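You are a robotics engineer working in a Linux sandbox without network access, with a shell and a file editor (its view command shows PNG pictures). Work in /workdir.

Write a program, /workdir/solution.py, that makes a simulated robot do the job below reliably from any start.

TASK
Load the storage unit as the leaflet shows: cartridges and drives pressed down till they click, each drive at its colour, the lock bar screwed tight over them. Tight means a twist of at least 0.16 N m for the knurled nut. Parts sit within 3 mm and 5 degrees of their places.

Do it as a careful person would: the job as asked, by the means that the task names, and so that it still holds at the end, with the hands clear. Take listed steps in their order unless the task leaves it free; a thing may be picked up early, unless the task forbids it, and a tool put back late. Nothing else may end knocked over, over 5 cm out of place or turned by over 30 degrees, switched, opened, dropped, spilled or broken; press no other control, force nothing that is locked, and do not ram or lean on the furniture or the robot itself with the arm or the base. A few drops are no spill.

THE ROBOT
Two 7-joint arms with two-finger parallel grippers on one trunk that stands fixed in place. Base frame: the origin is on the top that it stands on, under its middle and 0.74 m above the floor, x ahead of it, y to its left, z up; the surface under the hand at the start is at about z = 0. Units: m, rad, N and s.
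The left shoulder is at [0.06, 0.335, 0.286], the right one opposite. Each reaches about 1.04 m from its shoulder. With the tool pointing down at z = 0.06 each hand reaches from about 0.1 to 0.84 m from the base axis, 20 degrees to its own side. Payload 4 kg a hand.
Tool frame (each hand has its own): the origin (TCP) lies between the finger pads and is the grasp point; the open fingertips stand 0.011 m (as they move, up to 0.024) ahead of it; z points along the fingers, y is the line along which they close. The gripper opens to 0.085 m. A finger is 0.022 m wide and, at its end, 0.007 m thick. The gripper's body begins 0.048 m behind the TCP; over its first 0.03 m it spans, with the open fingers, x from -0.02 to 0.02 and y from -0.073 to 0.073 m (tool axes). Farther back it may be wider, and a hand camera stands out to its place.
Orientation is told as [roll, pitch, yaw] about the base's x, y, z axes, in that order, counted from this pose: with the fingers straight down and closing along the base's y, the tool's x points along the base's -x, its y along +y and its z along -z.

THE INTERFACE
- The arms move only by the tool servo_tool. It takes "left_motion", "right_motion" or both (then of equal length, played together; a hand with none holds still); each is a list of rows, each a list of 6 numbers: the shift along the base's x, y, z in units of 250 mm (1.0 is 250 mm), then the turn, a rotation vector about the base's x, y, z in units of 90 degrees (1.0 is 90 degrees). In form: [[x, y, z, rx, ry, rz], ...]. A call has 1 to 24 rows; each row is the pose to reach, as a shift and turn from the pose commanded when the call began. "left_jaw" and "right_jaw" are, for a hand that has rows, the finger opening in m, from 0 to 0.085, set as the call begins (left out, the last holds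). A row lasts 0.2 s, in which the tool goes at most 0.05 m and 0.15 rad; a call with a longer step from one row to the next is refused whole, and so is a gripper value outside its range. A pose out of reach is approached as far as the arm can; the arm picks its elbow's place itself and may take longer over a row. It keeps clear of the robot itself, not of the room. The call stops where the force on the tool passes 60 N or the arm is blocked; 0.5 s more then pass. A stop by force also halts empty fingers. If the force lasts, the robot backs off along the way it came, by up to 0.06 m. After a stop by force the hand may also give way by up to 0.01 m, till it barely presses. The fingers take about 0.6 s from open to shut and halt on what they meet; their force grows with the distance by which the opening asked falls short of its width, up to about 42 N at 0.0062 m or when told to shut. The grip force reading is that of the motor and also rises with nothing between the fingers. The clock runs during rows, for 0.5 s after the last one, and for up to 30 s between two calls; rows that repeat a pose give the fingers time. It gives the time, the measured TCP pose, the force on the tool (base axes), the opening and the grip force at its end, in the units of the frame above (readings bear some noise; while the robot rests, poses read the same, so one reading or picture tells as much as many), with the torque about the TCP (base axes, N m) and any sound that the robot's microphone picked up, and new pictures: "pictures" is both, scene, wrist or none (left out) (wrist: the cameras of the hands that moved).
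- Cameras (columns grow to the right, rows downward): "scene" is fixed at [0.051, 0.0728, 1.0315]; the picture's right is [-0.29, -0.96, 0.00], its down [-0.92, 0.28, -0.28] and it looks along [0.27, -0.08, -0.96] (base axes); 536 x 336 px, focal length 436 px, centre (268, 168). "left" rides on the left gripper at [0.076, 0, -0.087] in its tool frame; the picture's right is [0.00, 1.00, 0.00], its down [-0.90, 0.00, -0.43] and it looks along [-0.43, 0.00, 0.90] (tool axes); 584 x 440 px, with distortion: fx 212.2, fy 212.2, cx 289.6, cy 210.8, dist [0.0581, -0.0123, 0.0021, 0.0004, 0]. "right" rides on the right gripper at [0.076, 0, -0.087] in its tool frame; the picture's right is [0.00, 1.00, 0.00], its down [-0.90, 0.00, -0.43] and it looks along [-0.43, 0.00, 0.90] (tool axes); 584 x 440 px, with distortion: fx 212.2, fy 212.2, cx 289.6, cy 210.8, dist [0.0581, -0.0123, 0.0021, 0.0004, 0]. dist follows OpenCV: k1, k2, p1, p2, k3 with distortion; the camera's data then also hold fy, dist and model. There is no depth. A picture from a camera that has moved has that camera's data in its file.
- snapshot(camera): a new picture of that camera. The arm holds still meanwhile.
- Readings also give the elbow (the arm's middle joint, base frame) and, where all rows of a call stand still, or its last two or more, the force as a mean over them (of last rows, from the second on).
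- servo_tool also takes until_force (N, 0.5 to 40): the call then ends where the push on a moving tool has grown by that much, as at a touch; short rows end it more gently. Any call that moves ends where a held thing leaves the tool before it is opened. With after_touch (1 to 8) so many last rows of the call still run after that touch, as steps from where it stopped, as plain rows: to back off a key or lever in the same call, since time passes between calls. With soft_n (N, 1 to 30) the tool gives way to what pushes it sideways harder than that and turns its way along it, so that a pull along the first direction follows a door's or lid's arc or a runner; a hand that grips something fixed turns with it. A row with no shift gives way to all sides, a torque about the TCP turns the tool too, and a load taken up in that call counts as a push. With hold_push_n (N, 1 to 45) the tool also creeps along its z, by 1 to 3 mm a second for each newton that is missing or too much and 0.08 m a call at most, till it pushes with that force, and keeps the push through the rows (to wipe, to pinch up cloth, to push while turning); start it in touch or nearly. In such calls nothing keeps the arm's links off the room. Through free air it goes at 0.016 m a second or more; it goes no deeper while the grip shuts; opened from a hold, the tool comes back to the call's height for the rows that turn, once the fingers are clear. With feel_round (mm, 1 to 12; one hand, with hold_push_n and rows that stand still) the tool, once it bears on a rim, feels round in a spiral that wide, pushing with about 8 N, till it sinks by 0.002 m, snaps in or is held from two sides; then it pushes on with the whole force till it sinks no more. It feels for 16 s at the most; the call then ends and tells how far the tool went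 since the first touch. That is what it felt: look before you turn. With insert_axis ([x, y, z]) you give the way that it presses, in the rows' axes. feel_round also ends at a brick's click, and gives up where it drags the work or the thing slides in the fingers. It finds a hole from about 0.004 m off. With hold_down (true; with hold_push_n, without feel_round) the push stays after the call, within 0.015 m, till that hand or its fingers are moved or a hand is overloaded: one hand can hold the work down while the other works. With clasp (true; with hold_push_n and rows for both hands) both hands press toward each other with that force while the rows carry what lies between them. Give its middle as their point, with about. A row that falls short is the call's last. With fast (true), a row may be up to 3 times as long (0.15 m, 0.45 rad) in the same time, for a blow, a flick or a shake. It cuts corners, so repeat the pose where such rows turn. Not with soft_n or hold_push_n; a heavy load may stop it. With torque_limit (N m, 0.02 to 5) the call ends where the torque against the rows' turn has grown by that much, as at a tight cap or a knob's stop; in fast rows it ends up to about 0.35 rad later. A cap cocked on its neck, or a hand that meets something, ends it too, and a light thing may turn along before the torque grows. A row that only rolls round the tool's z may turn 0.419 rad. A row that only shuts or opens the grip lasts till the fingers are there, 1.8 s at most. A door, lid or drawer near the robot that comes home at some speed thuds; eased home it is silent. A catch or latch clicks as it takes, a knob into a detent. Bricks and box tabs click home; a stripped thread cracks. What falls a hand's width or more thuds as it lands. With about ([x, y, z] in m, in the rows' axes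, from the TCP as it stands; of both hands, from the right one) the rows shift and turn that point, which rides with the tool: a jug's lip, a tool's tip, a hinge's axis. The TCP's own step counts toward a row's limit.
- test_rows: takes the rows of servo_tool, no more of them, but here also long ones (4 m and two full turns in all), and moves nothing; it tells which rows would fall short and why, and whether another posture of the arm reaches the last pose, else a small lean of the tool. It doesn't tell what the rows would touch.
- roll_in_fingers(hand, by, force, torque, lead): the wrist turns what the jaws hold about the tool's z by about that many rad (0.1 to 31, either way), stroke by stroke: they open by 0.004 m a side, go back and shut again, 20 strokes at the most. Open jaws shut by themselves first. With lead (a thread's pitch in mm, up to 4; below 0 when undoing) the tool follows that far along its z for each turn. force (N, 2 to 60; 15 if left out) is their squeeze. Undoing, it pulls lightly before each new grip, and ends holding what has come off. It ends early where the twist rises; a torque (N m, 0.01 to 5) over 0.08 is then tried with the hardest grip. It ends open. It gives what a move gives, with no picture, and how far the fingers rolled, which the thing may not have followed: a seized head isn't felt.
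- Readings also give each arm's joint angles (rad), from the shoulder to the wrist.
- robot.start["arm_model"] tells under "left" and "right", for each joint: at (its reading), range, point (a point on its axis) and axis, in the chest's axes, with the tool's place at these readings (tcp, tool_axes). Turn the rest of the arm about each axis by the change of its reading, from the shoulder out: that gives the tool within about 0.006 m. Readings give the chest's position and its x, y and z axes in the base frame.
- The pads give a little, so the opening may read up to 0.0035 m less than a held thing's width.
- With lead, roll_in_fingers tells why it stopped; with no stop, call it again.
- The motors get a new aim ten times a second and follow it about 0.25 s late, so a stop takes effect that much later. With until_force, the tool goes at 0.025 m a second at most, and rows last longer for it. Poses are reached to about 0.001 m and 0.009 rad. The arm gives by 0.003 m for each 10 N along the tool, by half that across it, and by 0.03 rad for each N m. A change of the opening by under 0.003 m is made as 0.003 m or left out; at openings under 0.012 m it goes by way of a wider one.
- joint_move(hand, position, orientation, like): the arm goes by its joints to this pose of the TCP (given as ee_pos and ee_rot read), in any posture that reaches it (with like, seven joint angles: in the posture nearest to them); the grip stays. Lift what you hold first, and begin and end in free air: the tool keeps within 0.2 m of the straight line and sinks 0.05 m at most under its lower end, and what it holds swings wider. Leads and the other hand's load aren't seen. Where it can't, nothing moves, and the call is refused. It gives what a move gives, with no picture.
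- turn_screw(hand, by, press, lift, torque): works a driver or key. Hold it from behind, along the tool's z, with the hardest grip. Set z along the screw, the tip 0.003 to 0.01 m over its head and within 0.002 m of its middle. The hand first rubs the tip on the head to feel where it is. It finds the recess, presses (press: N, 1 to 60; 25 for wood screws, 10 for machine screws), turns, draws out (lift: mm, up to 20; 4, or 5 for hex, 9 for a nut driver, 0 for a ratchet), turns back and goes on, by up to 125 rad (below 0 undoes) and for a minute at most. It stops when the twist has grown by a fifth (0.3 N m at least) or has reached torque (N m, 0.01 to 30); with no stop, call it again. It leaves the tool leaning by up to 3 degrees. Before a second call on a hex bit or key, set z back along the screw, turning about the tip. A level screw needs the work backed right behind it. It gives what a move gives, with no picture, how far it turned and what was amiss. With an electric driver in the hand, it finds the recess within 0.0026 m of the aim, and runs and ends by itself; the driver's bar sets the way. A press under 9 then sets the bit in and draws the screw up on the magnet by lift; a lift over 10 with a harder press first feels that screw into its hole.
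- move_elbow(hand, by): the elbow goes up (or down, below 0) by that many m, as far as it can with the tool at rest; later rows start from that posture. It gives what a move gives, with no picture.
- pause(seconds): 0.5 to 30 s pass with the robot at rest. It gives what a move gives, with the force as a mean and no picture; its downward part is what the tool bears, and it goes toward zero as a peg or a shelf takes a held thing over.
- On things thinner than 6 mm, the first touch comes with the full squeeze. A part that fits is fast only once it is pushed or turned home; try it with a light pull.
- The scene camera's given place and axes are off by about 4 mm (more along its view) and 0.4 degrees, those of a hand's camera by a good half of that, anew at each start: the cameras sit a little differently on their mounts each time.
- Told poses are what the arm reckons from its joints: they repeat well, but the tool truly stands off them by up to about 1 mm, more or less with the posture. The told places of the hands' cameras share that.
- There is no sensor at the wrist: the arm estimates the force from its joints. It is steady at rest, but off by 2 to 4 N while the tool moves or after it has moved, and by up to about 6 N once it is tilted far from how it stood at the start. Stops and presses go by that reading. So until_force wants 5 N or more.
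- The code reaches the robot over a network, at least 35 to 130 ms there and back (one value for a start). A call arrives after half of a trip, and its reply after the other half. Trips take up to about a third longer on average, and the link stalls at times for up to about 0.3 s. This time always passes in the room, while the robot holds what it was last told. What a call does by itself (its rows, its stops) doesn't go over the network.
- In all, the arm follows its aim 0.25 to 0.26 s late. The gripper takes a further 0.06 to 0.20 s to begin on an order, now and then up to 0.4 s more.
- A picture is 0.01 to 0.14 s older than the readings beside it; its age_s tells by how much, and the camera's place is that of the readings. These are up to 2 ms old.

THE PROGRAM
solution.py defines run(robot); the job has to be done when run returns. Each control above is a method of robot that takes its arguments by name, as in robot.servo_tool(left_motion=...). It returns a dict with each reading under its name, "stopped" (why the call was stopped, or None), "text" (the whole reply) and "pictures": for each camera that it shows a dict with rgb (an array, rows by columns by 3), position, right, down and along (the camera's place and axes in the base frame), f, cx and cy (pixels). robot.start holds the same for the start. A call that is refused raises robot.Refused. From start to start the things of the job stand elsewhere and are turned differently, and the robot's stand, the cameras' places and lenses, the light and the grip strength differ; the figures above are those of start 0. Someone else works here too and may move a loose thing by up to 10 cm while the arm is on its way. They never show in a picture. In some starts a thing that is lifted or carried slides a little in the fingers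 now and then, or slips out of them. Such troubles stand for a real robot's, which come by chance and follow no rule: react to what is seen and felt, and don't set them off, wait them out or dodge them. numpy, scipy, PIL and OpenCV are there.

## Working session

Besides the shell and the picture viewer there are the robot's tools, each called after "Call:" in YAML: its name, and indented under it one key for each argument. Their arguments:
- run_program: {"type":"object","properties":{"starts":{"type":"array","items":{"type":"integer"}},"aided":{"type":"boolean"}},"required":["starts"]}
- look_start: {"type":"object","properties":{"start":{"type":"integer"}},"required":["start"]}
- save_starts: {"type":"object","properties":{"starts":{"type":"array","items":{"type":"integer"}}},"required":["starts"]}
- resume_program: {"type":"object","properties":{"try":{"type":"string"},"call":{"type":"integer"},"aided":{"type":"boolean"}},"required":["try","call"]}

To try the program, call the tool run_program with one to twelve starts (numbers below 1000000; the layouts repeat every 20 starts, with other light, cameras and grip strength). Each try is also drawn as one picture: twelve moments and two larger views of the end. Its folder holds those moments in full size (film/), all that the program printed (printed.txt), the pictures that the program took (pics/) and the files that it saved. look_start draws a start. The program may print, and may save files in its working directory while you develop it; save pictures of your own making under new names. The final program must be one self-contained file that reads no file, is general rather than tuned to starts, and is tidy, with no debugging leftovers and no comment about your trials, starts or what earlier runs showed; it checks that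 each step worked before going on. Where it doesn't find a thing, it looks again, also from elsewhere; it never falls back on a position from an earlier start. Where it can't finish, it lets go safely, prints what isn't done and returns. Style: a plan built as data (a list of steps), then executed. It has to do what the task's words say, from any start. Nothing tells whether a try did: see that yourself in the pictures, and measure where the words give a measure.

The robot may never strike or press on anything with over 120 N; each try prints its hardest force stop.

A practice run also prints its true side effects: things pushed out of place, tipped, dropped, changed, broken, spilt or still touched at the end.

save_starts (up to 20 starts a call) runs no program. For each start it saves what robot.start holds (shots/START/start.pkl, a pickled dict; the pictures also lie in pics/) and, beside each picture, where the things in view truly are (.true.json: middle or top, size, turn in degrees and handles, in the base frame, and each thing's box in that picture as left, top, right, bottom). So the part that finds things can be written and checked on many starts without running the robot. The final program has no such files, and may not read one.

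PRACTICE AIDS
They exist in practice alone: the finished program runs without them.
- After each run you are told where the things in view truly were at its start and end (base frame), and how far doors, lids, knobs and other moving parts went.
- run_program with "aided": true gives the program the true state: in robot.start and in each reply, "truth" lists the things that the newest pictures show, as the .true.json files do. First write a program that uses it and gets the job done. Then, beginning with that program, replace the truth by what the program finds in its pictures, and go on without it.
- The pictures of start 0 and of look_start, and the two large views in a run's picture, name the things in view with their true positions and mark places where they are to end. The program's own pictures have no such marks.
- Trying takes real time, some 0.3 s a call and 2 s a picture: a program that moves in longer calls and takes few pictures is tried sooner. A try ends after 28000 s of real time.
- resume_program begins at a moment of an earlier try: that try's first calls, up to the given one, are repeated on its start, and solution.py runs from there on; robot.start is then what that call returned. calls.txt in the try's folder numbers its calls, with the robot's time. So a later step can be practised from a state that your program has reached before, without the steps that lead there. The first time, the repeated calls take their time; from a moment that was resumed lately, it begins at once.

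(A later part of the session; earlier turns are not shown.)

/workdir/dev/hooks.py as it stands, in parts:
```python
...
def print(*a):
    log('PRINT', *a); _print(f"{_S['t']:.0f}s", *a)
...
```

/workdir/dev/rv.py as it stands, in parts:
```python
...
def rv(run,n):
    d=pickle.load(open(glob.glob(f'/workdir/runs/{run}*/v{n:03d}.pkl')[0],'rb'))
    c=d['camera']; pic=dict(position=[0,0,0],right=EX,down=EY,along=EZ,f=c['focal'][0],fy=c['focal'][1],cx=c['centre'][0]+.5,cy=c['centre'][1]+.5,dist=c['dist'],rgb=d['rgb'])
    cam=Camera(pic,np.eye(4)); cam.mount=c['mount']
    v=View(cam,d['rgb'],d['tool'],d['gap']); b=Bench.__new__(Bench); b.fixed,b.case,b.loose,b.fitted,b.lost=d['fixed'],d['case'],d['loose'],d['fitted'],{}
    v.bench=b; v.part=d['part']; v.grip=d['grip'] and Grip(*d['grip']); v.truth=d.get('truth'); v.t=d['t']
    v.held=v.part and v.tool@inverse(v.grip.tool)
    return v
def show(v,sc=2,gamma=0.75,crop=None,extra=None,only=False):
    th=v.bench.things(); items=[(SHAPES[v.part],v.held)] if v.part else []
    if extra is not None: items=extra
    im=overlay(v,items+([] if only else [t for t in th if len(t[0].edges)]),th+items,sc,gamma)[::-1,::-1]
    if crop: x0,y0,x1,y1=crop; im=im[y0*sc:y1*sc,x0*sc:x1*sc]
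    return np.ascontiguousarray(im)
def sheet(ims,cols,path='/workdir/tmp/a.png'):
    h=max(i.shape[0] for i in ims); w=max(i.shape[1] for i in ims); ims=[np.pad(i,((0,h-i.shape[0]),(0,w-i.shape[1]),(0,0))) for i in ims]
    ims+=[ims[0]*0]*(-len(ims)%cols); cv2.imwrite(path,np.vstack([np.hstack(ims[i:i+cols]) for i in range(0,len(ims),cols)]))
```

```bash
cd /workdir && f(){ awk -v a=$2 -v b=$3 '{t=$1+0} t>=a && t<=b' runs/$1*/log.txt | cut -c1-${4:-170}; }; f 011_start25 520 1300 | grep -v " case \| aim "
```

```text
521s c247 p42 pressed True 1.1 snap
525s c250 p42 move blue right direct [1 0] 2.3 0.085 [0.000 0.000 90.9] lift 0.257
529s c253 p44 refresh blue 2 [0.108 -0.025 -0.000] 0.000 0.801 0.843 True
529s c253 p44 refresh yellow 2 [-0.427 0.752 0.000] 0.000 0.861 0.853 True
529s c253 p44 refresh nut 2 2 [-0.544 -2.0 3.2] 12.7 0.962 0.962 False
536s c257 p44 reach False [0.114 -0.129 -0.359]
536s c258 p44 gap 74.0 73.2
539s c260 p44 STOP stopped in row 5 (right hand): the held thing left the tool; the commanded pose is now the measured one
539s c260 p44 PRINT blue: the right hand was stopped on its way
564s c272 p47 in place blue [-0.000 0.112 8.8] 0.123 0.237
597s c285 p50 search blue None
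630s c297 p53 search blue None
660s c309 p56 search blue None
697s c322 p59 search blue None
727s c334 p62 search blue None
783s c347 p65 search blue None
833s c360 p68 search blue None
863s c369 p70 search blue None
916s c382 p73 search blue None
916s c382 p73 PRINT blue: the blue can't be found
943s c394 p76 in place blue [-0.007 0.101 -2.8] 0.654 0.252
975s c407 p79 search blue None
1009s c419 p82 search blue [[0.300 0.057 0.066] 31.0]
1009s c419 p82 refresh yellow 3 [1.7 -0.256 -0.001] 0.000 0.836 0.802 True
1009s c419 p82 refresh blue 3 [0.001 0.011 0.025] 31.0 0.778 0.810 False
1028s c422 p82 move blue right direct [4 0] 1.5 0.057 [0.000 0.000 131.9] lift 0.297
1032s c425 p84 refresh yellow 2 [-1.2 -0.146 0.001] 0.000 0.887 0.864 True
1032s c425 p84 refresh nut 2 2 [-1.4 0.000 -2.0] 0.000 0.838 0.753 True
1032s c425 p84 refresh blue 2 [0.369 0.148 -0.434] 30.9 0.883 0.913 False
1037s c429 p84 reach False [0.373 -0.566 0.505]
1038s c430 p84 gap 44.0 43.2
1039s c431 p84 PRINT blue: the right hand was stopped on its way
1047s c435 p85 hold blue [-7.6 -0.165 3.4] [0.015 -3.5 0.031] 0.802
1052s c438 p85 set down [-0.611 0.176 -0.450]
1088s c454 p88 move blue right direct [0 0] 2.3 0.085 [0.000 0.000 90.9] lift 0.256
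1091s c457 p90 refresh blue 2 [-1.3 0.284 -0.003] 0.000 0.829 0.788 True
1097s c461 p90 reach False [-0.126 0.017 0.342]
1098s c462 p90 gap 74.0 73.2
1106s c466 p91 hold blue [0.396 -0.016 1.1] [0.005 0.378 0.003] 0.753
1110s c471 p92 hold blue [-1.8 -0.056 -0.932] [0.024 -1.5 0.001] 0.819
1114s c475 p92 lowered [-0.365 -10.8 86.2] 
1123s c476 p92 STOP stopped in row 3 (right hand): it sank and bears again, or is held from two sides; the commanded pose is now the measured one
1124s c477 p92 felt [0.292 -14.2 17.6] 
1132s c483 p93 in place blue [0.077 0.001 1.5] 0.128 0.736
1138s c488 p93 pressed True 0.885 snap
1143s c491 p93 move yellow right direct [1 0] 2.2 0.081 [0.000 0.000 90.9] lift 0.257
1147s c494 p95 refresh yellow 2 [0.766 0.365 -0.001] 0.000 0.889 0.919 True
1154s c498 p95 reach False [-0.419 -0.032 -0.059]
1155s c499 p95 gap 74.0 73.2
1162s c503 p96 hold yellow [-0.175 0.115 0.575] [-0.061 0.259 -0.003] 0.751
1166s c508 p97 hold yellow [-2.3 0.108 -0.605] [-0.094 -1.6 -0.008] 0.742
1169s c512 p98 hold yellow [0.499 0.096 0.110] [-0.074 0.332 -0.013] 0.773
1173s c516 p98 lowered [-0.472 -36.0 85.9] 
1185s c517 p98 STOP stopped in row 3 (right hand): it sank and bears again, or is held from two sides; the commanded pose is now the measured one
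1186s c518 p98 felt [-0.140 -37.7 17.4] 
1194s c524 p99 in place yellow [0.144 -0.040 0.912] 0.156 0.873
1199s c529 p99 pressed True 0.935 snap
1210s c532 p99 move bar right direct [1 45] 1.7 0.036 [-0.000 -8.0 21.7] lift 0.204
1214s c535 p101 refresh bar 2 [0.455 -0.137 0.000] 0.000 0.903 0.904 True
1214s c535 p101 refresh nut 1 2 [-0.454 -0.312 -0.000] 0.000 0.969 0.951 True
1219s c539 p101 reach False [-0.398 0.103 0.003]
1220s c540 p101 gap 22.0 22.0
1226s c544 p102 hold bar [-1.1 -0.011 0.276] [0.022 1.2 -0.025] 0.875
1230s c549 p103 hold bar [-0.459 0.003 -0.120] [0.006 1.9 -0.006] 1.0
1234s c553 p104 hold bar [0.559 0.003 -0.336] [0.017 -2.1 -0.017] 0.912
1237s c557 p105 hold bar [-0.149 0.013 0.162] [0.002 0.850 -0.000] 0.863
1242s c561 p105 lowered [-0.617 -0.421 133.9] 
1254s c567 p106 in place bar [-0.299 0.089 2.7] 0.131 0.960
1254s c567 p106 PRINT bar: it doesn't lie on the posts' shoulders
1279s c579 p109 in place bar [-0.422 -0.063 -0.602] 0.230 0.879
1288s c583 p110 in place bar [-0.273 0.444 0.528] 0.190 0.985
```

```bash
cd /workdir && cat > tmp/t14.py <<'E'
exec(open('dev/rv.py').read())
ims=[show(rv('011_start28',73),2,crop=(100,0,480,330)),show(rv('011_start28',72),2,crop=(100,0,480,330))]
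ims+=[show(rv('011_start25',n),2,crop=(100,30,480,330),extra=[],only=True) for n in (48,49,50,84)]
sheet(ims,2)
v=rv('011_start32',56); print(v.tool, v.bench.loose['bar'])
E
python3 tmp/t14.py
```

```text
[[ 0.004  1.     0.003  0.231]
 [ 0.966 -0.005  0.259 -0.143]
 [ 0.259  0.002 -0.966  0.068]
 [ 0.     0.     0.     1.   ]] [[ 1.     0.003  0.     0.231]
 [-0.003  1.    -0.    -0.2  ]
 [-0.     0.     1.     0.015]
 [ 0.     0.     0.     1.   ]]
```

View /workdir/tmp/a.png

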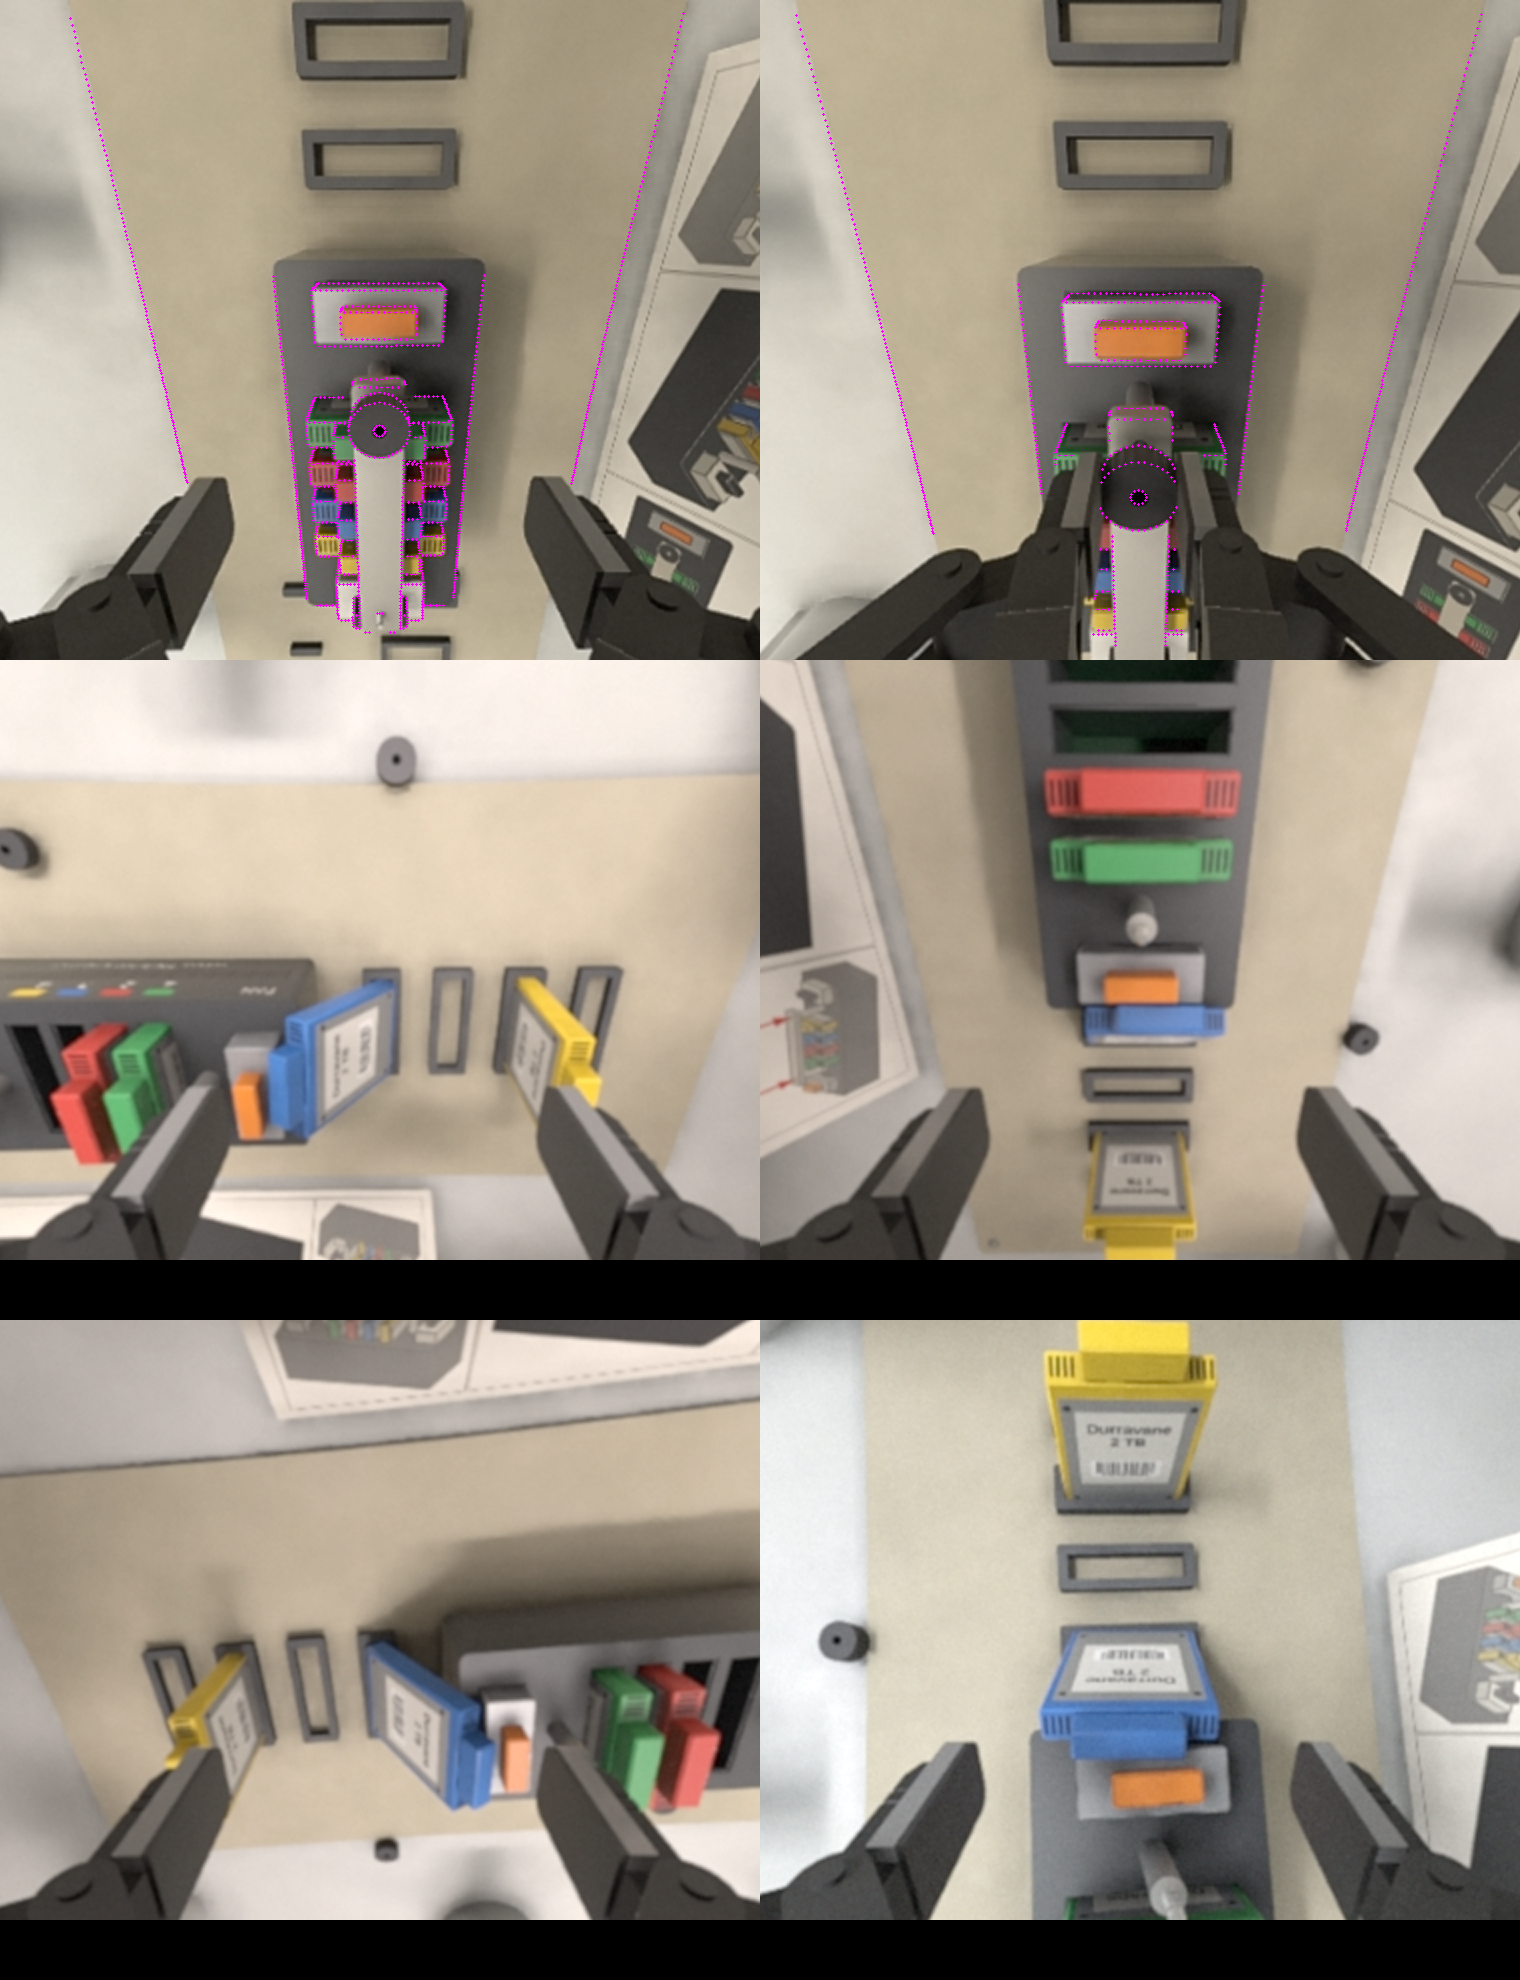

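```bash
cd /workdir && cat build.sh && wc -l src/*.py dev/*.py && cat src/a_head.py src/b_shapes.py
```

```text
#!/bin/sh
# joins the sources; extra files (experiments) may be given as arguments
cd /workdir && python3 - "$@" <<'P'
import glob,sys
files=sorted(glob.glob('src/[a-z]_*.py'))+sys.argv[1:]
open('solution.py','w').write('\n\n\n'.join(open(f).read().strip('\n') for f in files)+'\n')
P
  106 src/a_head.py
  310 src/b_shapes.py
  372 src/c_vision.py
  164 src/d_arm.py
   47 src/e_grips.py
  210 src/f_bench.py
   92 src/g_moves.py
  327 src/h_work.py
   43 dev/base.py
   47 dev/hooks.py
   44 dev/load.py
   80 dev/meas.py
   19 dev/rv.py
    7 dev/short.py
   16 dev/vis0.py
 1884 total
"""Loads the storage unit: two cartridges, four drives, the lock bar and its two nuts.

Every thing is a small model made of boxes and cylinders. The hand cameras find a thing
by its colours and then fit its edges to the picture; grips and set-down places are
chosen by their clearance in that model and by the arm's reach.
Units are metres and radians, except where a name or a comment says mm or degrees.
"""
import contextlib
import functools
import itertools
import warnings
from collections import namedtuple

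import cv2
import numpy as np
from scipy.spatial.transform import Rotation

MM = 1e-3
EX, EY, EZ = np.eye(3)
DOWN = np.diag([-1.0, 1.0, -1.0])


class Trouble(Exception):
    """An attempt at a step has failed; the step may be tried again."""


# ---------------------------------------------------------------- poses

def pose(position=(0, 0, 0), axes=np.eye(3)):
    T = np.eye(4)
    T[:3, :3], T[:3, 3] = axes, position
    return T


def rotation(vector):
    return cv2.Rodrigues(np.asarray(vector, float))[0]


def turn(axis, degrees):
    return rotation(unit(axis) * np.radians(degrees))


def unit(v):
    return v / (np.linalg.norm(v, axis=-1, keepdims=True) + 1e-20)


def inverse(T):
    return pose(-T[:3, :3].T @ T[:3, 3], T[:3, :3].T)


def apply(T, points):
    return np.asarray(points) @ T[:3, :3].T + T[:3, 3]


def shifted(T, by):
    return pose(T[:3, 3] + by, T[:3, :3])


def twisted(T, twist, about):
    """T shifted by twist[:3] and turned by the rotation vector twist[3:] about a point."""
    R = rotation(twist[3:])
    return pose(about + twist[:3] + R @ (T[:3, 3] - about), R @ T[:3, :3])


def rotation_between(A, B):
    return cv2.Rodrigues(B[:3, :3] @ A[:3, :3].T)[0].ravel()


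def apart(A, B):
    """Distance (m) and angle (degrees) between two poses."""
    return np.linalg.norm(A[:3, 3] - B[:3, 3]), np.degrees(np.linalg.norm(rotation_between(A, B)))


def path_through(poses, step, turn_step):
    """Poses along the straight ways from the first pose through the others."""
    path = []
    for A, B in zip(poses, poses[1:]):
        twist = np.r_[B[:3, 3] - A[:3, 3], rotation_between(A, B)]
        count = int(max(np.linalg.norm(twist[:3]) / step, np.linalg.norm(twist[3:]) / turn_step)) + 1
        path += [twisted(A, twist * (i + 1) / count, A[:3, 3]) for i in range(count)]
    return path


def swing(a, b):
    """The least rotation that takes the unit vector a to b."""
    axis = np.cross(a, b) + 1e-9 * np.cross(a, (1, 2, 3))
    return turn(axis, np.degrees(np.arctan2(np.linalg.norm(axis), a @ b)))


def angle(a, b):
    return np.degrees(np.arccos(np.clip(a @ b, -1, 1)))


def heading(T):
    return np.degrees(np.arctan2(T[1, 0], T[0, 0]))


def lean(T):
    """Degrees between a pose's z and straight up."""
    return angle(T[:3, 2], EZ)


def tool_down(position, yaw):
    return pose(position, turn(EZ, yaw) @ DOWN)


# ---------------------------------------------------------------- models of the things

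COLOURS = ("plain", "table", "board", "dark", "speck", "grey", "white", "orange", "red", "yellow", "green", "blue")


class Shape:
    """Solids with sampled edges and faces. The builders take mm."""

    def __init__(self, rests=(), flips=()):
        self.rests = rests              # orientations in which the thing can lie
        self.flips = [np.eye(4), *flips]  # poses that it is symmetric under
        self.round = False
        self.solids = []                # (low corner, high corner, colour)
        self.cylinders = []             # (foot, top, radius, solid)
        self.edges = np.zeros((0, 13))  # point, tangent, normals of its two faces, solid
        self.skin = np.zeros((0, 8))    # point, normal, area, colour
        self.pinches = []               # (frame between two faces that face along its y, size in it, bonus)

    def block(self, low, high, colour="plain"):
        """A box that only hides things and stands in the way."""
        low, high = np.minimum(low, high) * MM, np.maximum(low, high) * MM
        self.solids.append((low, high, colour))
        corners = np.array([s[:2] for s in self.solids]).reshape(-1, 3)
        self.low, self.high = corners.min(0), corners.max(0)
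        self.middle = (self.low + self.high) / 2
        return self

    def box(self, low, high, colour, step=8, trim=2, weight=1.0):
        self.block(low, high, colour)
        ends, axes = np.array([low, high], float), np.eye(3)
        for i, j, k in ((0, 1, 2), (1, 2, 0), (2, 0, 1)):
            for a, b in itertools.product((0, 1), repeat=2):
                line = ends.copy()
                line[:, j], line[:, k] = ends[a, j], ends[b, k]
                self.line(*line, (2 * a - 1) * axes[j], (2 * b - 1) * axes[k], trim)
            size = ends[1] - ends[0]
            counts = np.maximum(2, np.round(size / step)).astype(int)
            u, v = np.meshgrid(*[ends[0, m] + (np.arange(counts[m]) + 0.5) * size[m] / counts[m] for m in (j, k)])
            for a in (0, 1):
                points = ends[a, i] * axes[i] + np.outer(u, axes[j]) + np.outer(v, axes[k])
                self.cover(points, (2 * a - 1) * axes[i], weight * size[j] * size[k] / u.size, colour)
        return self

    def cylinder(self, centre, radius, foot, top, colour):
        x, y = centre
        self.block((x - radius, y - radius, foot), (x + radius, y + radius, top), colour)
        self.cylinders.append((np.array([x, y, foot]) * MM, np.array([x, y, top]) * MM, radius * MM, len(self.solids) - 1))
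        out = spokes(12)
        for z, normal in ((foot, -EZ), (top, EZ)):
            self.ring((x, y, z), radius, normal, rim=True)
            for r in (0.5 * radius, 0.85 * radius):
                self.cover(np.array([x, y, z]) + r * out, normal, np.pi * radius ** 2 / 24, colour)
            level = z - normal[2] * (top - foot) / 4
            self.cover(np.array([x, y, level]) + radius * out, out, np.pi * radius * (top - foot) / 12, colour)
        return self

    def line(self, a, b, normal, other, trim=1.5):
        a, b = np.asarray(a, float), np.asarray(b, float)
        length = np.linalg.norm(b - a)
        along = np.linspace(trim, length - trim, max(3, int(length / 2.5)))
        self._edge(a + np.outer(along, unit(b - a)), unit(b - a), normal, other)

    def ring(self, centre, radius, normal, rim=False):
        out = spokes(int(np.clip(4 * radius, 12, 40))) @ swing(EZ, np.abs(normal)).T
        self._edge(np.asarray(centre) + radius * out, np.cross(normal, out), normal, out if rim else normal)
        return self

    def _edge(self, points, tangent, normal, other):
        columns = [np.broadcast_to(v, points.shape) for v in (points * MM, tangent, normal, other)]
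        self.edges = np.vstack([self.edges, np.c_[np.hstack(columns), np.full(len(points), len(self.solids) - 1)]])

    def cover(self, points, normal, area, colour):
        rest = np.tile([area * MM * MM, COLOURS.index(colour)], (len(points), 1))
        self.skin = np.vstack([self.skin, np.hstack([points * MM, np.broadcast_to(normal, points.shape), rest])])

    def pinch(self, middle, axes, size, bonus=0.0):
        for flip in (np.eye(4), HALF_TURN):
            self.pinches.append((pose(np.array(middle) * MM, axes) @ flip, np.array(size) * MM, bonus))

    def corners(self):
        return np.array([c for low, high, _ in self.solids for c in itertools.product(*zip(low, high))])

    def hull(self):
        """Points all over the surface, for clearance checks."""
        return np.vstack([self.skin[:, :3], self.edges[::2, :3]])

    def like(self, T, wanted):
        """Of the poses that put the thing where T does, the one turned most like `wanted`."""
        if self.round:
            return pose(T[:3, 3], swing(wanted[:3, 2], T[:3, 2]) @ wanted[:3, :3])
        return max((T @ flip for flip in self.flips), key=lambda F: np.trace(F[:3, :3].T @ wanted[:3, :3]))


def spokes(count):
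    t = np.arange(count) * 2 * np.pi / count
    return np.c_[np.cos(t), np.sin(t), 0 * t]


HALF_TURN = pose(axes=turn(EZ, 180))


def overturned(height):
    return pose((0, 0, height * MM), turn(EY, 180))


def plug_shape(body, handle, colour, handle_colour):
    """A cartridge or drive: x across its width, z from its foot up to its handle."""
    shape = Shape(rests=(np.eye(3), turn(EX, 90), turn(EY, 90)), flips=[HALF_TURN])
    (w, t, h), (hw, ht, hh) = body, handle
    shape.box((-w / 2, -t / 2, 0), (w / 2, t / 2, h), colour)
    skin = shape.skin
    under = (np.abs(skin[:, :2]) < np.array([hw, ht]) / 2 * MM).all(1) & (skin[:, 5] > 0)
    shape.skin = skin[~under]
    shape.box((-hw / 2, -ht / 2, h), (hw / 2, ht / 2, h + hh), handle_colour, step=6, weight=3)
    shape.skin = shape.skin[(shape.skin[:, 5] >= 0) | (shape.skin[:, 2] < h * MM / 2)]
    for (width, thickness, height), foot in ((body, 0), (handle, h)):
        shape.pinch((0, 0, foot + height / 2), turn(EZ, 90), (thickness, width, height), bonus=0.2)
        shape.pinch((0, 0, foot + height / 2), np.eye(3), (width, thickness, height))
    return shape


def repaint(shape, chosen, colour):
    """Gives another colour to a patch of both broad faces; `chosen` takes x and z in mm."""
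    skin = shape.skin
    skin[(np.abs(skin[:, 4]) > 0.5) & chosen(skin[:, 0] / MM, skin[:, 2] / MM), 7] = COLOURS.index(colour)
    return shape


def fan_shape():
    shape = plug_shape((61.6, 25.8, 89.6), (33.4, 11.8, 14.2), "grey", "orange")
    return repaint(shape, lambda x, z: np.hypot(x, z - 54) < 25, "plain")


def drive_shape(colour):
    shape = plug_shape((73.2, 14.2, 100), (43.2, 13, 15), colour, colour)
    return repaint(shape, lambda x, z: (np.abs(x) < 33) & (z > 4) & (z < 96), "plain")


POSTS = (60, -60)           # along the case's y, mm
BOARD_TOP, CASE_TOP, SEAT, SHOULDER, STUD_TOP = 6 * MM, 86 * MM, 16 * MM, 133 * MM, 150 * MM
BAR_HEIGHT, NUT_HEIGHT, THREAD_PITCH = 10 * MM, 14 * MM, 0.8
DRIVES = ("green", "red", "blue", "yellow")
DRIVE_BAYS = (36, 12, -12, -36)
CARTRIDGE_BAYS = {"power": -92, "fan": 92}


def bar_shape():
    shape = Shape(rests=(np.eye(3), turn(EY, 90)), flips=[HALF_TURN, overturned(10), overturned(10) @ HALF_TURN])
    shape.box((-11, -72, 0), (11, 72, 10), "white", step=6, trim=3)
    for y in POSTS:
        shape.ring((0, y, 10), 2.3, EZ).ring((0, y, 0), 2.3, -EZ)
    shape.pinch((0, 0, 5), turn(EZ, 90), (144, 22, 10))
    return shape


def nut_shape():
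    """A knurled head on a narrower collar."""
    shape = Shape(rests=(np.eye(3), turn(EX, 90), turn(EX, 180)), flips=[pose(axes=turn(EZ, a)) for a in range(45, 360, 45)])
    shape.round = True
    for yaw in range(0, 180, 15):
        shape.pinch((0, 0, 9), turn(EZ, yaw), (8, 23.6, 10))
    shape.cylinder((0, 0), 8, 0, 4, "speck").ring((0, 0, 0), 2.3, -EZ)
    return shape.cylinder((0, 0), 11.8, 4, 14, "speck").ring((0, 0, 14), 2.3, EZ)


def case_shape():
    """The origin is on the table under the case's middle; its labelled front faces -x."""
    shape = Shape(rests=(np.eye(3),))
    shape.box((-52, -116, 6), (52, 116, 86), "dark", step=16, trim=7)
    shape.edges = shape.edges[shape.edges[:, 2] > 85 * MM]
    bays = [(y, 74.7, 15.7) for y in DRIVE_BAYS] + [(92, 62.7, 26.6), (-92, 56.7, 32.6)]
    for (y, length, width), inward in itertools.product(bays, (EX, -EX, EY, -EY)):
        half = np.array([length, width, 0]) / 2
        middle, along = np.array([0, y, 84.5]) - inward * half, np.abs(np.cross(inward, EZ)) * half
        # A bay has a sunken rim; seen from beyond it, the lip above that rim is the edge.
        sight, lip = unit(1.5 * inward + 0.85 * EZ), middle - 0.85 * inward + 1.5 * EZ
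        shape.line(middle - along, middle + along, sight, sight)
        shape.line(lip - along, lip + along, -sight, -sight)
    for y in POSTS:
        shape.block((-6, y - 6, 86), (6, y + 6, 133), "white").block((-3, y - 3, 133), (3, y + 3, 150), "white")
    return shape


def board_shape():
    """The job board. Its origin is on the table under its middle."""
    shape = Shape().block((-160, -420, -1), (160, 420, 6), "board")
    for out, along in ((EX, EY), (-EX, EY), (EY, EX), (-EY, EX)):
        middle, half = out * (160, 420, 0) + 6 * EZ, along * (150, 410, 0)
        shape.line(middle - half, middle + half, EZ, EZ)
    return shape


def nests_shape():
    """The nests and the bar's rests on the board."""
    shape = Shape()
    nests = [(35, -180, 62, 26), (35, -270, 56, 32)] + [(0, y, 74, 15) for y in (164, 216, 268, 320)]
    for (x, y, length, width), s in itertools.product(nests, (1, -1)):
        a, b = length / 2 + 1.2, width / 2 + 1.2
        shape.block((x + s * a, y - b - 6.5, 6), (x + s * (a + 6.5), y + b + 6.5, 15), "dark")
        shape.block((x - a, y + s * b, 6), (x + a, y + s * (b + 6.5), 15), "dark")
    for y in (-258, -182):
        shape.block((-93, y - 6, 6), (-57, y + 6, 15), "dark")
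    return shape


def leaflet_shape():
    """The leaning sheet, with some room for its sideways place, from its foot on the table."""
    return Shape().block((0, -255, 0), (150, 255, 300))


def walls_shape():
    """What lies behind and left of the board and is to be kept clear of."""
    return Shape().block((360, -900, 0), (600, 900, 1200)).block((-500, 630, 0), (600, 900, 1200))


def trunk_shape():
    """The camera mast and the two arm bases."""
    shape = Shape().block((-50, -50, 0), (50, 50, 70)).block((-200, -28, 0), (62, 28, 125))
    for y in (335, -335):
        shape.block((10, y - 55, 0), (110, y + 55, 340))
    return shape


LEAFLET_ON_BOARD = pose((174 * MM, 0, 0), turn(EY, 27))
SHAPES = {"case": case_shape(), "board": board_shape(), "nests": nests_shape(), "leaflet": leaflet_shape(),
          "walls": walls_shape(), "trunk": trunk_shape(),
          "table": Shape().block((-300, -900, -50), (900, 900, 0), "table"),
          "fan": fan_shape(), "power": plug_shape((55.6, 31.8, 89.6), (33.4, 11.8, 14.2), "white", "dark"),
          "bar": bar_shape(), "nut 1": nut_shape(), "nut 2": nut_shape(),
          **{colour: drive_shape(colour) for colour in DRIVES}}
FULL_OPENING = 0.085


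def fingertip(opening):
    """How far the fingertips stand ahead of the TCP; the linkage swings them out as they shut."""
    return np.sqrt(0.0571 ** 2 - (opening / 2 - 0.005) ** 2) - 0.0327


def gripper_boxes(opening):
    """Palm, wrist, fingers and linkage in the tool's frame: corners and a spacing for points, in mm."""
    y, tip = opening / 2 / MM, fingertip(opening) / MM
    knuckle, elbow = y + 32, max(y + 32, 63 + 0.13 * y)
    boxes = [((-19, -42, -98), (19, 42, -49), 9), ((-42, -42, -135), (42, 42, -94), 17),
             ((-52, -52, -360), (52, 52, -130), 35)]
    for s in (1, -1):
        boxes += [((-11, s * y, tip - 38), (11, s * (y + 7), tip), 6),
                  ((-8, s * (y + 7), tip - 44), (8, s * (y + 13.5), tip - 6), 8),
                  ((-18, s * y, tip - 46), (18, s * (y + 14), tip - 36), 10),
                  ((-19, s * min(y, 22), -85), (19, s * (y + 14), tip - 46), 14),
                  ((-14, s * y, tip - 60), (14, s * (0.7 * knuckle + 0.3 * elbow), tip - 43), 10),
                  ((-15, s * 22, tip - 75), (15, s * (0.3 * knuckle + 0.7 * elbow), tip - 60), 15),
                  ((-15, s * 22, tip - 104), (15, s * elbow, tip - 75), 15)]
    return boxes


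def gripper_shape(opening):
    shape = Shape()
    for low, high, _ in gripper_boxes(opening):
        shape.block(low, high)
    return shape


@functools.lru_cache(maxsize=None)
def gripper_points(opening, width):
    """Points on the gripper and its camera, as wide as at `opening` and as long as when shut on `width`."""
    points = []
    for low, high, step in gripper_boxes(opening) + [((42, -28, -130), (100, 28, -75), 15)]:
        lines = [np.linspace(a, b, int(np.ceil(abs(b - a) / step)) + 1) for a, b in zip(low, high)]
        grid = np.stack(np.meshgrid(*lines), -1).reshape(-1, 3)
        points.append(grid[(np.isclose(grid, low) | np.isclose(grid, high)).any(1)])
    return np.vstack(points) * MM + (fingertip(width) - fingertip(opening)) * EZ


def ray_depth(origin, rays, low, high):
    """How far rays go till they enter a box; infinite where they miss it."""
    with np.errstate(divide="ignore", invalid="ignore"):
        a, b = (low - origin) / rays, (high - origin) / rays
    near, far = np.minimum(a, b).max(-1), np.maximum(a, b).min(-1)
    return np.where(np.maximum(near, 0) < far, np.maximum(near, 0), np.inf)


def clearance(points, poses, things, enough=0.01):
    """For each pose of a set of points: their least distance to the things, up to `enough`; below 0 inside one."""
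    poses, points = np.reshape(poses, (-1, 4, 4)), points.astype(np.float32)
    least = np.full(len(poses), enough)
    for (shape, T), first in itertools.product(things, range(0, len(poses), 200)):
        local = (inverse(T) @ poses[first:first + 200]).astype(np.float32)
        x, y, z = (local[:, :3, :3] @ points.T + local[:, :3, 3:]).transpose(1, 0, 2)
        (x0, y0, z0), (x1, y1, z1) = shape.low - enough, shape.high + enough
        near = np.nonzero((x > x0) & (x < x1) & (y > y0) & (y < y1) & (z > z0) & (z < z1))
        if len(near[0]):
            local, distances = np.array([x[near], y[near], z[near]]), []
            for low, high, _ in shape.solids:
                d = np.maximum(low[:, None] - local, local - high[:, None])
                distances.append(np.linalg.norm(np.maximum(d, 0), axis=0) + np.minimum(d.max(0), 0))
            np.minimum.at(least, first + near[0], np.min(distances, axis=0))
    return least


def floor_under(points, things):
    """The height of the highest surface under each point."""
    tops = np.zeros(len(points))
    above = np.c_[points[:, :2], np.full(len(points), 0.2)]
    for shape, T in things:
        origins, down = apply(inverse(T), above), -T[2, :3] + 1e-9
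        for low, high, _ in shape.solids:
            tops = np.maximum(tops, 0.2 - ray_depth(origins, down, low, high))
    return tops
```

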